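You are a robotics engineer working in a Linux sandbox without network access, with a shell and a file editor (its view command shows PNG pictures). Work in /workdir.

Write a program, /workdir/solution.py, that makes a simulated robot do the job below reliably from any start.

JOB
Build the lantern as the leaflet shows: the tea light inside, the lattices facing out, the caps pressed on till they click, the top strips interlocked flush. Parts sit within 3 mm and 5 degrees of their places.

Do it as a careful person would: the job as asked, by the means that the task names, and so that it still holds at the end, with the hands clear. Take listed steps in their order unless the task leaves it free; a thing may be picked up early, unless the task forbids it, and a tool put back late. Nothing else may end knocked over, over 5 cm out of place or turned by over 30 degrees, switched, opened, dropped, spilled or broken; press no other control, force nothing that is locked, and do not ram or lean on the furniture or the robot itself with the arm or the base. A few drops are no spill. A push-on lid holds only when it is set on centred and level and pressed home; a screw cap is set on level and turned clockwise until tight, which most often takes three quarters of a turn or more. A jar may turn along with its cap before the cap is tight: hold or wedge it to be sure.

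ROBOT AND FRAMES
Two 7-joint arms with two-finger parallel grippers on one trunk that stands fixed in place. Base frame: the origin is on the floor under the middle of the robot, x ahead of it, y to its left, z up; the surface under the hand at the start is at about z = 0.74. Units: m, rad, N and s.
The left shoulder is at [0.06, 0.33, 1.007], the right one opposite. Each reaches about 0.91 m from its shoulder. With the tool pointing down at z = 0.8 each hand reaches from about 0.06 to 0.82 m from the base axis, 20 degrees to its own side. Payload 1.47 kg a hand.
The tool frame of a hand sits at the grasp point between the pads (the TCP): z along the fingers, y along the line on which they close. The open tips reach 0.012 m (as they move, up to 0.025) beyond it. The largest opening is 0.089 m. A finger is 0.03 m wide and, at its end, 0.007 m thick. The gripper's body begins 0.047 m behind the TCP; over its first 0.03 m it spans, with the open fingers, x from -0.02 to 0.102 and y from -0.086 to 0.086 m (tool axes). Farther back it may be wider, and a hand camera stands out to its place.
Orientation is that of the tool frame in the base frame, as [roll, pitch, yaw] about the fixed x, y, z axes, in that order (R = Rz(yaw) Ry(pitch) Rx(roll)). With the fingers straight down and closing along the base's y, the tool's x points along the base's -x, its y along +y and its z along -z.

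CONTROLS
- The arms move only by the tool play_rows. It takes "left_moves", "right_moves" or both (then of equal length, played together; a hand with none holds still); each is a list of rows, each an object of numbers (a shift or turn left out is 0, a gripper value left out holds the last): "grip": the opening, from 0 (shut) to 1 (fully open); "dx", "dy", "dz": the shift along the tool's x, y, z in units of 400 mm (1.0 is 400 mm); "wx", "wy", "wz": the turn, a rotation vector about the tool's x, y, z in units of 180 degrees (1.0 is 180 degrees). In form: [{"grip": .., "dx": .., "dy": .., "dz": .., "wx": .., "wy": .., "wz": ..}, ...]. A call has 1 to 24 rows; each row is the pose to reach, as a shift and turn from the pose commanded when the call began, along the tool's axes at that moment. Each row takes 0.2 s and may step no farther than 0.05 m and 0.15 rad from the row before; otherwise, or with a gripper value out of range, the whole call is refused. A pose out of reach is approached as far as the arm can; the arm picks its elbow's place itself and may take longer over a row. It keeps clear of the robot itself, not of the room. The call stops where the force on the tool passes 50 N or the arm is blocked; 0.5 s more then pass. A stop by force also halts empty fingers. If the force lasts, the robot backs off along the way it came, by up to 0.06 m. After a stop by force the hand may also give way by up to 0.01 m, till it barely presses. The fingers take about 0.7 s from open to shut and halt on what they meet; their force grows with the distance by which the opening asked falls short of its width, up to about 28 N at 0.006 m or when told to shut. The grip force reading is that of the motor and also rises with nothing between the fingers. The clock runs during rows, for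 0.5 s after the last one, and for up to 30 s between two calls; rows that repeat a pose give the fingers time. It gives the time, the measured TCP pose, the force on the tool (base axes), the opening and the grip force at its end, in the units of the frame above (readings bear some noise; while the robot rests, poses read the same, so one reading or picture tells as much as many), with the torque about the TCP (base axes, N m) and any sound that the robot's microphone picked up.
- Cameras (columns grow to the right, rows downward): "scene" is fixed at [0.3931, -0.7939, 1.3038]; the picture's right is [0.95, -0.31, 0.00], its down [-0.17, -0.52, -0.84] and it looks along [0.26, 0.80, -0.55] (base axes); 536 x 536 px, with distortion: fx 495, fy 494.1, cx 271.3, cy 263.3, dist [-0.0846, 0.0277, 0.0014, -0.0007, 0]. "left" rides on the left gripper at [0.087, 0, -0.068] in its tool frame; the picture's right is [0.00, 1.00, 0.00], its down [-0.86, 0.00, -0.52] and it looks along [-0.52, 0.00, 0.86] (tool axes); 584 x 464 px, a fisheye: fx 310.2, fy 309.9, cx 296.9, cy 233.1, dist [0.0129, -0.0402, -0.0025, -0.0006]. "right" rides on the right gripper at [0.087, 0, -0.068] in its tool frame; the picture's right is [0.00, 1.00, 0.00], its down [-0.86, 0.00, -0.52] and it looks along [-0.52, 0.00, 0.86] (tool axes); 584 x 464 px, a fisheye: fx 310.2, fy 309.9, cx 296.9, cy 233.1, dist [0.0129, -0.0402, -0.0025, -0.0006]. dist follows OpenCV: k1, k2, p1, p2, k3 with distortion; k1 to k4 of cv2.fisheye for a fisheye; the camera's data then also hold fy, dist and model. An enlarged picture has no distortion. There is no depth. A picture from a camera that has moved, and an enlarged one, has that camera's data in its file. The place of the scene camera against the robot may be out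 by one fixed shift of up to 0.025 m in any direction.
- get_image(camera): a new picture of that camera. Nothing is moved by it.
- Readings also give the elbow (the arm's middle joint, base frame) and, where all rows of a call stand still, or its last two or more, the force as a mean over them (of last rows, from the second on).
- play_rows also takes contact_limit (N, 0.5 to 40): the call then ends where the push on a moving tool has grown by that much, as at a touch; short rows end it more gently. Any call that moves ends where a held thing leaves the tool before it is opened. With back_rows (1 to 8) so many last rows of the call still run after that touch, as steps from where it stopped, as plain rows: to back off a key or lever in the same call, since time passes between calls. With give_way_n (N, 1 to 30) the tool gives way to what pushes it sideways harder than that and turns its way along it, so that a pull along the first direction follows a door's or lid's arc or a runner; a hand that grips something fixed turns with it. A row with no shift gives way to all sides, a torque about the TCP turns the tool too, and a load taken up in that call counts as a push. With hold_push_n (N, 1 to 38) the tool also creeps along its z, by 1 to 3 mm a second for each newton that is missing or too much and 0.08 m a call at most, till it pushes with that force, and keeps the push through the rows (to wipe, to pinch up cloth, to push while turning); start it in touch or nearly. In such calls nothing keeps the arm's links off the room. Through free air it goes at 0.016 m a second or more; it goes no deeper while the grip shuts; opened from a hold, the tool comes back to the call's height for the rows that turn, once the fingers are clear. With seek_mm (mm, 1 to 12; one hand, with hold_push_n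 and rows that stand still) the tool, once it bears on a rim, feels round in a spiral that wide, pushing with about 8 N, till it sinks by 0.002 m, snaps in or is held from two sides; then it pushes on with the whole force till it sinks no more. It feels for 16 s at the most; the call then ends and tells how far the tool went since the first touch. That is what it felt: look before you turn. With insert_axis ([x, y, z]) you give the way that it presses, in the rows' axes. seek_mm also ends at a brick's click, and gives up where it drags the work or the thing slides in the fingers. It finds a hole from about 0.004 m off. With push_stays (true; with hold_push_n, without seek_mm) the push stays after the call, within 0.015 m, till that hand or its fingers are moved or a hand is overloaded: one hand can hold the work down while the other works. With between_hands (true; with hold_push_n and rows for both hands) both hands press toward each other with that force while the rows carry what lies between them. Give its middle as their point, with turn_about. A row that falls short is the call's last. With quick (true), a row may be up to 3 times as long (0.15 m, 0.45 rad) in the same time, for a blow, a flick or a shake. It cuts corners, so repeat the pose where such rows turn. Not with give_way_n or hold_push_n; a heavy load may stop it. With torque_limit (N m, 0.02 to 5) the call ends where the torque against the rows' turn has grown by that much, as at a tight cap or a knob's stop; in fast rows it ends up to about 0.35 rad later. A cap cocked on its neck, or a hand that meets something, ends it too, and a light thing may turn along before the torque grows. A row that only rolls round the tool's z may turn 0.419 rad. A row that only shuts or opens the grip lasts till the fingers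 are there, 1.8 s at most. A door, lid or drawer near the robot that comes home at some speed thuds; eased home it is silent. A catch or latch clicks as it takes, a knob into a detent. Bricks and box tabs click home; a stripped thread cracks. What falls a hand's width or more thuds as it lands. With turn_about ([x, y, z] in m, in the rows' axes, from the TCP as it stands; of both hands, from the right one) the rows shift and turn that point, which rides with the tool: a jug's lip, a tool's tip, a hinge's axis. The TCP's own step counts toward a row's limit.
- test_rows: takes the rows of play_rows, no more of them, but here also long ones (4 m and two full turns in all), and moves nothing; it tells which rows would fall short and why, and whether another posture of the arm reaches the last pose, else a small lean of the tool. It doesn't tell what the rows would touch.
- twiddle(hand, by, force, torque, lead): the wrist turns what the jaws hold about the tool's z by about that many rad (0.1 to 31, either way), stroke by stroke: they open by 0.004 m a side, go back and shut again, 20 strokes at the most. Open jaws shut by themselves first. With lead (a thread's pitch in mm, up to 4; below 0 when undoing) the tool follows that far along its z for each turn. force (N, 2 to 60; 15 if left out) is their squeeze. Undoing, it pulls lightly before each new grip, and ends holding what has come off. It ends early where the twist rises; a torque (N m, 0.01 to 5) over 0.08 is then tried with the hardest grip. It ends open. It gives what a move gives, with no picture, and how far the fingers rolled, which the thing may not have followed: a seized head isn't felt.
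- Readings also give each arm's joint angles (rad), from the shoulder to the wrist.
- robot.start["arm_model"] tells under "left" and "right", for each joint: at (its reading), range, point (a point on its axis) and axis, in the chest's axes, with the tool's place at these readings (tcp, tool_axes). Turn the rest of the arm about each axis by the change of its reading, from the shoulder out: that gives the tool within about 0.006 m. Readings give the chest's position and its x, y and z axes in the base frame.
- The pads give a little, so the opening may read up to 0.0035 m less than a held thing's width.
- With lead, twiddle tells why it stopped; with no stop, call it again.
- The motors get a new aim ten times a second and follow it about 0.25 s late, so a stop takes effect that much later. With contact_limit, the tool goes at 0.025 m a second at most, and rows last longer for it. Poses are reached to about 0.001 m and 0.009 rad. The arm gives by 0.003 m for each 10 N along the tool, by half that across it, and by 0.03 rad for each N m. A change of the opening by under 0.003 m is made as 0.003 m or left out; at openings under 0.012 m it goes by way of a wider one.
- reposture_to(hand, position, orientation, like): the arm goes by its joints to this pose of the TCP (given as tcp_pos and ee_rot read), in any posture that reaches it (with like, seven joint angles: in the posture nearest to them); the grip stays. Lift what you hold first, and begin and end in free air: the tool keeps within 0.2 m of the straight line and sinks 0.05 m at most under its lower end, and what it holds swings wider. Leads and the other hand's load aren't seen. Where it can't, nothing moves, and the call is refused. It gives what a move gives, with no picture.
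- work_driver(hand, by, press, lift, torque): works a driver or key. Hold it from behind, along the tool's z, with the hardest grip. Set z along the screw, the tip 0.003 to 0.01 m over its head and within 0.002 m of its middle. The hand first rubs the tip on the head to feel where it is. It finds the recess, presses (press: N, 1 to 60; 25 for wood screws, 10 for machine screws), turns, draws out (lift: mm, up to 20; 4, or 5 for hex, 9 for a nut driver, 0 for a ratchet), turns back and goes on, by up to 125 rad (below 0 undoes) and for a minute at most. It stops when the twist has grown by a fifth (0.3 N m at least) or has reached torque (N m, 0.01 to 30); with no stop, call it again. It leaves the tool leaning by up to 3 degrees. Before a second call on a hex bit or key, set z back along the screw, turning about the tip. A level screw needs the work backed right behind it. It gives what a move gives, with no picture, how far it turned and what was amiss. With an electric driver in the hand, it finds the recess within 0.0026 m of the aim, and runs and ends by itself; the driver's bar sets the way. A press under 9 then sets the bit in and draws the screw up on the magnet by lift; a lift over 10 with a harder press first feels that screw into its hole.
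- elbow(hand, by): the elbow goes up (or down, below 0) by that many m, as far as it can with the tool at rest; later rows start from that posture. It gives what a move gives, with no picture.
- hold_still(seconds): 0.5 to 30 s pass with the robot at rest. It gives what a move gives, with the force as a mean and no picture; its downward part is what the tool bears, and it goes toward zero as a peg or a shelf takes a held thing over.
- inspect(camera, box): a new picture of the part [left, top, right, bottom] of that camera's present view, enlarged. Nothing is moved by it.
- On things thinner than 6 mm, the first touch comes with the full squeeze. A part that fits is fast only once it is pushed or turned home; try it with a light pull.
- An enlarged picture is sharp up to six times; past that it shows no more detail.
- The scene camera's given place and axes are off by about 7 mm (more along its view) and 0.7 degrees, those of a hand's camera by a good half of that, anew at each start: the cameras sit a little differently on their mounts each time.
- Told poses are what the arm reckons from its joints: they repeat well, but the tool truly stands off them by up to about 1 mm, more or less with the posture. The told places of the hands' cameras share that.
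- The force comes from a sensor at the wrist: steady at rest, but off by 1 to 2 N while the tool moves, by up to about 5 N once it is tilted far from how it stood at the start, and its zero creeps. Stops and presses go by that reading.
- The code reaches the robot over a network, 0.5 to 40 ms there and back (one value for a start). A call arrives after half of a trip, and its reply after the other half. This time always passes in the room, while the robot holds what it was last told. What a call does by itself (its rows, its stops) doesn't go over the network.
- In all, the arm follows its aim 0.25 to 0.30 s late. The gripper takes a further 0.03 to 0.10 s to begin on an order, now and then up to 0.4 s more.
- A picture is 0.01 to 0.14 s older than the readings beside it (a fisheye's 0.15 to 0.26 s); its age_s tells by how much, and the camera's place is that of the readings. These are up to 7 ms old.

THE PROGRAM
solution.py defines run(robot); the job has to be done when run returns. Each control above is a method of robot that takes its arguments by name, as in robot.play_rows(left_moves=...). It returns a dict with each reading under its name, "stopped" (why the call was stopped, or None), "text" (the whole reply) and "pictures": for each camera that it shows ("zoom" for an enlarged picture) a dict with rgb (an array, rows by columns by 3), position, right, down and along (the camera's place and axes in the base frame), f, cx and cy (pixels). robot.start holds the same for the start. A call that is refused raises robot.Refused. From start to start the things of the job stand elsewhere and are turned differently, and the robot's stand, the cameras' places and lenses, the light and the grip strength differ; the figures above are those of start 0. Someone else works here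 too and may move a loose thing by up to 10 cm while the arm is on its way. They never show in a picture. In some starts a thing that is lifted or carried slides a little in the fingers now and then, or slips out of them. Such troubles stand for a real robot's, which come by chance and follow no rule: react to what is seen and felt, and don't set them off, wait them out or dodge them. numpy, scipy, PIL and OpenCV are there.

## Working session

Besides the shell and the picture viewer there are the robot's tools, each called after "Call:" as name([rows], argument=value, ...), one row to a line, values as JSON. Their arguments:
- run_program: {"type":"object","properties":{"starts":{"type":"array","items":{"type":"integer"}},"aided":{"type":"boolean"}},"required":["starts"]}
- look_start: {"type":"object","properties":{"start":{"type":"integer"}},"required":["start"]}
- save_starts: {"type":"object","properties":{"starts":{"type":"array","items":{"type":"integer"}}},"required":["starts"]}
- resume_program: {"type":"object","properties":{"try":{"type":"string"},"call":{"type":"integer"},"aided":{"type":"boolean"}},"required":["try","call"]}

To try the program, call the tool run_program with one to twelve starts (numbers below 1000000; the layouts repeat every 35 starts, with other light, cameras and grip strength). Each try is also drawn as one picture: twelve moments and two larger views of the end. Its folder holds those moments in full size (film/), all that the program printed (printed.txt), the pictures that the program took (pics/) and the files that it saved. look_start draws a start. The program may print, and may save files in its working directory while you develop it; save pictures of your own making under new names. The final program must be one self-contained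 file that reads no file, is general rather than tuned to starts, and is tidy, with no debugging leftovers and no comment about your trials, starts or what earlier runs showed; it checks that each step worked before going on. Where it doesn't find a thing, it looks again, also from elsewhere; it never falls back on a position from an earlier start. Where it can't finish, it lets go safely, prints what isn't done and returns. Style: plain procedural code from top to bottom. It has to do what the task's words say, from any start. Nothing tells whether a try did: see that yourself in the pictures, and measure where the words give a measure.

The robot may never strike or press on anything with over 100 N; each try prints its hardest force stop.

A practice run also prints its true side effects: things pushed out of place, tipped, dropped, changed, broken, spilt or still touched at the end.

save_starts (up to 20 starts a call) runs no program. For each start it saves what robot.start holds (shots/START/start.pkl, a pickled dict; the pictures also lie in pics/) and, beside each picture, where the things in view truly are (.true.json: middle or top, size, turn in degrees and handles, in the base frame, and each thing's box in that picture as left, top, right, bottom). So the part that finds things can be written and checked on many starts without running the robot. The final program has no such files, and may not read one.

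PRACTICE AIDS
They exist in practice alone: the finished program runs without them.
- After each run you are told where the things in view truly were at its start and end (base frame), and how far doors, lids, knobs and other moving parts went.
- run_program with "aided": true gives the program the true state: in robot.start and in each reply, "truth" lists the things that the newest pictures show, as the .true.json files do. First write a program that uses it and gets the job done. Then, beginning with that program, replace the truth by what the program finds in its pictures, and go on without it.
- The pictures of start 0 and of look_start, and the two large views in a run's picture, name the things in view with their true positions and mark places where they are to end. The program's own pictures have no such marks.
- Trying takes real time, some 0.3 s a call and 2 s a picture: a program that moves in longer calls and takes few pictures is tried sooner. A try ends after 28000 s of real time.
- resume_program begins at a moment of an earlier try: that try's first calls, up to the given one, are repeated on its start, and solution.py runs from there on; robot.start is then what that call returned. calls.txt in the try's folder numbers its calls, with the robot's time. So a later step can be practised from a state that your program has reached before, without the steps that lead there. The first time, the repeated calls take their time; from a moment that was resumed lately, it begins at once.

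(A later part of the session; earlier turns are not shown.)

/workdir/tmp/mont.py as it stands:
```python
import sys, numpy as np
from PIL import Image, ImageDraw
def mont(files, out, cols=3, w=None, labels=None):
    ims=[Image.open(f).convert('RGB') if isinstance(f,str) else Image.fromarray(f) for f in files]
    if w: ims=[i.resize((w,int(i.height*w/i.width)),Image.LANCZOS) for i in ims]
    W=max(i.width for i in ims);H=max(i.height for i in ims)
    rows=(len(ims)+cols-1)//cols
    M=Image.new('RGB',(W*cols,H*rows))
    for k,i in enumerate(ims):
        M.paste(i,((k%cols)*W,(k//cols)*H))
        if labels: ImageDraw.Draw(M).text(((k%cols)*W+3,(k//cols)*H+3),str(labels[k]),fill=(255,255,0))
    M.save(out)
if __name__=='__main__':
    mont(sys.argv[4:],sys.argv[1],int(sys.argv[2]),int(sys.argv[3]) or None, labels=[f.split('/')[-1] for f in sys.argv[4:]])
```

View /tmp/m1.png

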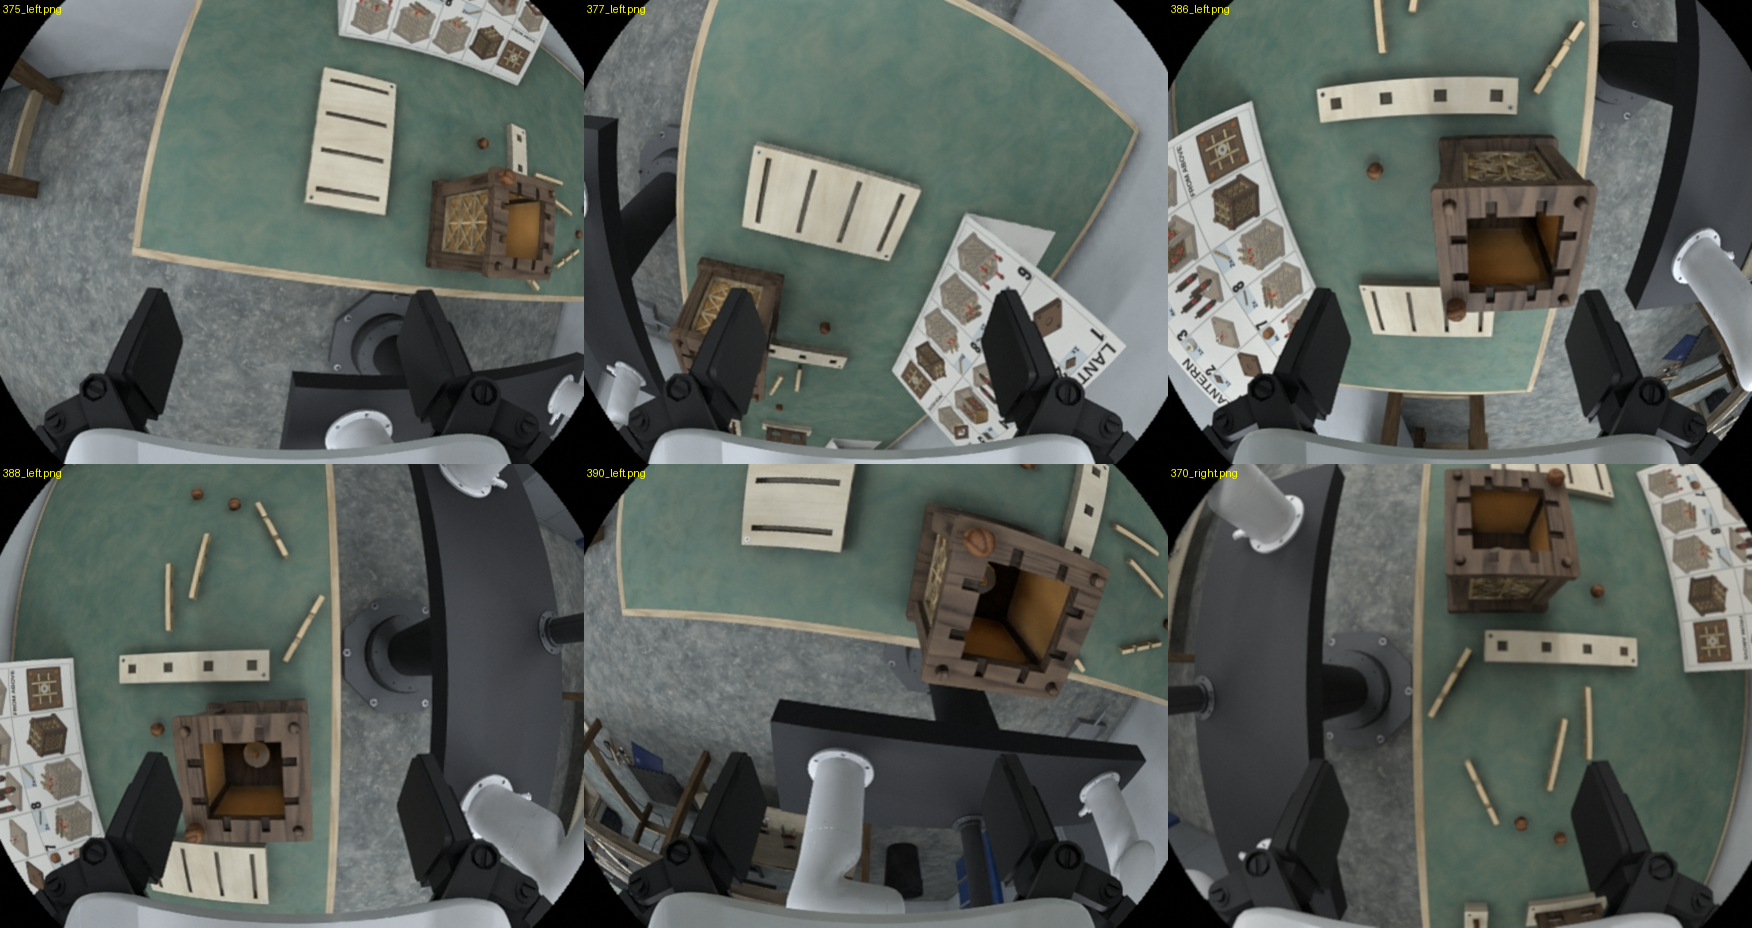

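```bash
cd /workdir; ls runs/035_start234/pics | grep png | tr '\n' ' ' | cut -c1-2500; grep -n "inspect\|get_image" runs/035_start234/calls.txt | sed -n 68,80p | cut -c1-150
```

```text
000_left.png 000_right.png 000_scene.png 008_right.png 011_right.png 013_right.png 016_right.png 018_right.png 021_right.png 023_right.png 026_right.png 030_left.png 032_left.png 035_left.png 037_left.png 040_left.png 042_left.png 045_left.png 047_left.png 050_zoom.png 058_left.png 061_zoom.png 068_zoom.png 070_zoom.png 076_zoom.png 078_zoom.png 087_zoom.png 094_zoom.png 096_zoom.png 104_zoom.png 108_zoom.png 113_zoom.png 116_zoom.png 123_zoom.png 126_zoom.png 132_zoom.png 135_zoom.png 143_zoom.png 146_zoom.png 151_zoom.png 154_zoom.png 160_zoom.png 164_zoom.png 171_zoom.png 174_zoom.png 181_zoom.png 185_zoom.png 187_zoom.png 189_zoom.png 197_zoom.png 199_zoom.png 206_zoom.png 209_zoom.png 211_zoom.png 219_zoom.png 221_zoom.png 230_right.png 232_right.png 234_right.png 236_right.png 239_right.png 241_right.png 243_right.png 245_right.png 250_left.png 252_left.png 254_left.png 256_left.png 258_left.png 261_left.png 263_left.png 265_left.png 267_left.png 270_zoom.png 272_zoom.png 275_zoom.png 279_zoom.png 287_zoom.png 297_zoom.png 299_zoom.png 301_zoom.png 304_zoom.png 307_zoom.png 314_zoom.png 316_zoom.png 322_zoom.png 326_zoom.png 331_zoom.png 333_zoom.png 339_zoom.png 342_zoom.png 348_zoom.png 351_zoom.png 357_right.png 359_right.png 362_right.png 364_right.png 366_right.png 368_right.png 370_right.png 372_right.png 375_left.png 377_left.png 380_left.png 382_left.png 384_left.png 386_left.png 388_left.png 390_left.png 393_zoom.png 395_zoom.png 399_zoom.png 404_zoom.png 408_zoom.png 414_zoom.png 417_zoom.png 422_zoom.png 427_zoom.png 434_zoom.png 437_zoom.png 442_zoom.png 446_zoom.png 452_zoom.png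 455_zoom.png 461_zoom.png 463_zoom.png 470_zoom.png 477_zoom.png 483_zoom.png 489_zoom.png 491_zoom.png 498_zoom.png 501_zoom.png 506_zoom.png 508_zoom.png 510_zoom.png 517_zoom.png 520_zoom.png 525_zoom.png 528_zoom.png 530_zoom.png 536_zoom.png 539_zoom.png 544_zoom.png 546_zoom.png 548_zoom.png 555_zoom.png 557_zoom.png 564_zoom.png 570_zoom.png 572_zoom.png 577_zoom.png 
228:228 425.4 s get_image
230:230 430.0 s get_image
232:232 445.9 s get_image
234:234 448.7 s inspect
236:236 453.1 s inspect
239:239 460.6 s inspect
242:242 487.6 s inspect
250:250 505.6 s inspect
259:259 527.2 s inspect
261:261 529.5 s inspect
263:263 531.5 s inspect
266:266 536.4 s inspect
268:268 537.9 s inspect
```

```bash
cd /workdir; python - <<'E'
from PIL import Image
d='/workdir/runs/035_start234/pics/'
ims=[Image.open(d+n).convert('RGB').resize((760,760)) for n in ('267_left.png','270_zoom.png','272_zoom.png','275_zoom.png')]
a=Image.open(d+'390_left.png').convert('RGB').crop((310,20,540,250)).resize((760,760),Image.LANCZOS)
b=Image.open(d+'386_left.png').convert('RGB').crop((240,110,460,330)).resize((760,760),Image.LANCZOS)
o=Image.new('RGB',(760*3,760*2))
for k,im in enumerate(ims+[a,b]): o.paste(im,(760*(k%3),760*(k//3)))
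o.resize((1800,1200),Image.LANCZOS).save('/tmp/m1.png')
E
```

```text
(no output)
```

View /tmp/m1.png

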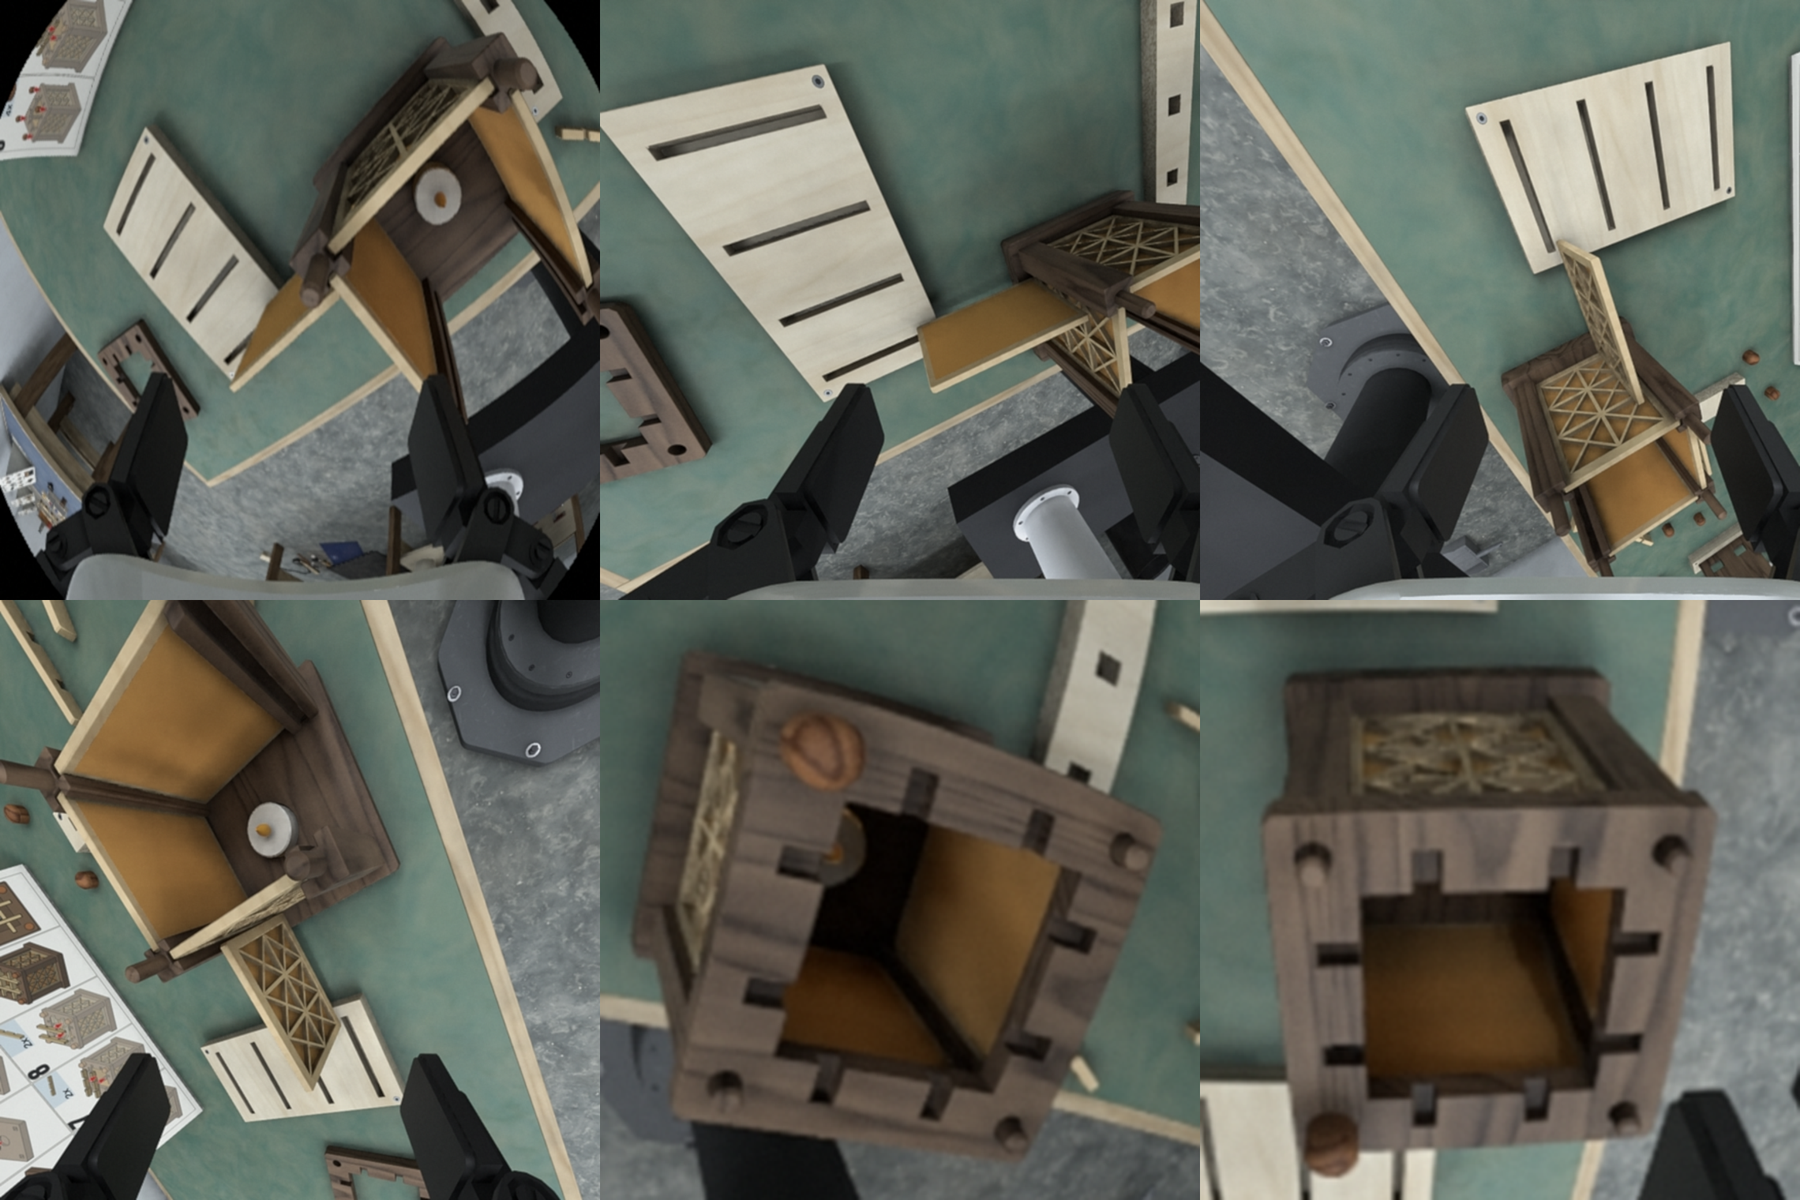

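```bash
cd /workdir; grep -B6 "found panel" runs/0[23]*/trace.txt | grep -A2 "#.* panel m" | grep "found panel\|#" | tail -40 | cut -c1-170
```

```text
runs/034_start155/trace.txt-    #80 panel m=1.04 [-0.  0.  0. -0.  0.  0.]
runs/034_start155/trace.txt-    #81 panel m=1.04 [-0.  0.  0. -0.  0.  0.]
runs/034_start155/trace.txt-    #82 panel m=1.04 [-0.  0.  0. -0.  0.  0.]
runs/034_start155/trace.txt-    #83 panel m=1.04 [-0.  0.  0. -0.  0.  0.]
runs/034_start155/trace.txt:found panel 1.04 [0.5033, 0.4188, 0.7437] [0. 1. 0.] False
runs/034_start155/trace.txt-    #91 panel m=1.05 [ 0.  0.  0.  0.  0. -0.]
runs/034_start155/trace.txt-    #92 panel m=1.05 [ 0.  0.  0.  0.  0. -0.]
runs/034_start155/trace.txt-    #93 panel m=1.05 [ 0.  0.  0.  0.  0. -0.]
runs/034_start155/trace.txt-    #94 panel m=1.05 [ 0.  0.  0.  0.  0. -0.]
runs/034_start155/trace.txt:found panel 1.05 [0.5073, 0.5815, 0.7437] [0. 1. 0.] False
runs/034_start177/trace.txt-    #43 panel m=1.00 [ 0.  0.  0.  0. -0. -0.]
runs/034_start177/trace.txt-    #44 panel m=1.00 [ 0.  0.  0.  0. -0. -0.]
runs/034_start177/trace.txt-    #45 panel m=1.00 [ 0.  0.  0.  0. -0. -0.]
runs/034_start177/trace.txt-    #46 panel m=1.00 [ 0.  0.  0.  0. -0. -0.]
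runs/034_start177/trace.txt:found panel 1.0 [0.5913, 0.5213, 0.7502] [-0.08 -0.99  0.06] False
runs/034_start177/trace.txt-    #53 panel m=1.05 [0. 0. 0. 0. 0. 0.]
runs/034_start177/trace.txt-    #54 panel m=1.05 [0. 0. 0. 0. 0. 0.]
runs/034_start177/trace.txt-    #55 panel m=1.05 [0. 0. 0. 0. 0. 0.]
runs/034_start177/trace.txt-    #56 panel m=1.05 [0. 0. 0. 0. 0. 0.]
runs/034_start177/trace.txt:found panel 1.05 [0.6293, 0.6532, 0.7435] [ 0. -1.  0.] False
runs/034_start177/trace.txt-    #62 panel m=1.05 [ 0. -0.  0. -0. -0. -0.]
runs/034_start177/trace.txt-    #63 panel m=1.05 [ 0. -0.  0. -0. -0. -0.]
runs/034_start177/trace.txt-    #64 panel m=1.05 [ 0. -0.  0. -0. -0. -0.]
runs/034_start177/trace.txt-    #65 panel m=1.05 [ 0. -0.  0. -0. -0. -0.]
runs/034_start177/trace.txt:found panel 1.05 [0.628, 0.6831, 0.7435] [ 0. -1.  0.] False
runs/034_start179/trace.txt-    #55 panel m=1.02 [ 0.  0.  0.  0.  0. -0.]
runs/034_start179/trace.txt-    #56 panel m=1.02 [ 0.  0.  0.  0.  0. -0.]
runs/034_start179/trace.txt-    #57 panel m=1.02 [ 0.  0.  0.  0.  0. -0.]
runs/034_start179/trace.txt-    #58 panel m=1.02 [ 0.  0.  0.  0.  0. -0.]
runs/034_start179/trace.txt:found panel 1.02 [0.4709, 0.2165, 0.7895] [-1.  0.  0.] False
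runs/034_start180/trace.txt-    #37 panel m=0.99 [ 0.  0.  0. -0. -0. -0.]
runs/034_start180/trace.txt-    #38 panel m=0.99 [ 0.  0.  0. -0. -0. -0.]
runs/034_start180/trace.txt-    #39 panel m=0.99 [ 0.  0.  0. -0. -0. -0.]
runs/034_start180/trace.txt-    #40 panel m=0.99 [ 0.  0.  0. -0. -0. -0.]
runs/034_start180/trace.txt:found panel 0.99 [0.5507, 0.0712, 0.8075] [-0.   -0.73  0.68] True
runs/035_start234/trace.txt-    #38 panel m=0.97 [ 0.  0.  0. -0. -0. -0.]
runs/035_start234/trace.txt-    #39 panel m=0.97 [ 0.  0.  0. -0. -0. -0.]
runs/035_start234/trace.txt-    #40 panel m=0.97 [ 0.  0.  0. -0. -0. -0.]
runs/035_start234/trace.txt-    #41 panel m=0.97 [ 0.  0.  0. -0. -0. -0.]
runs/035_start234/trace.txt:found panel 0.97 [0.4894, 0.3292, 0.8101] [-1.    0.    0.03] True
```

```bash
cd /workdir; python tmp/mont.py /tmp/m1.png 2 800 runs/034_start177/ov_05{3,4}.jpg runs/034_start177/ov_06{2,4}.jpg
```

```text
(no output)
```

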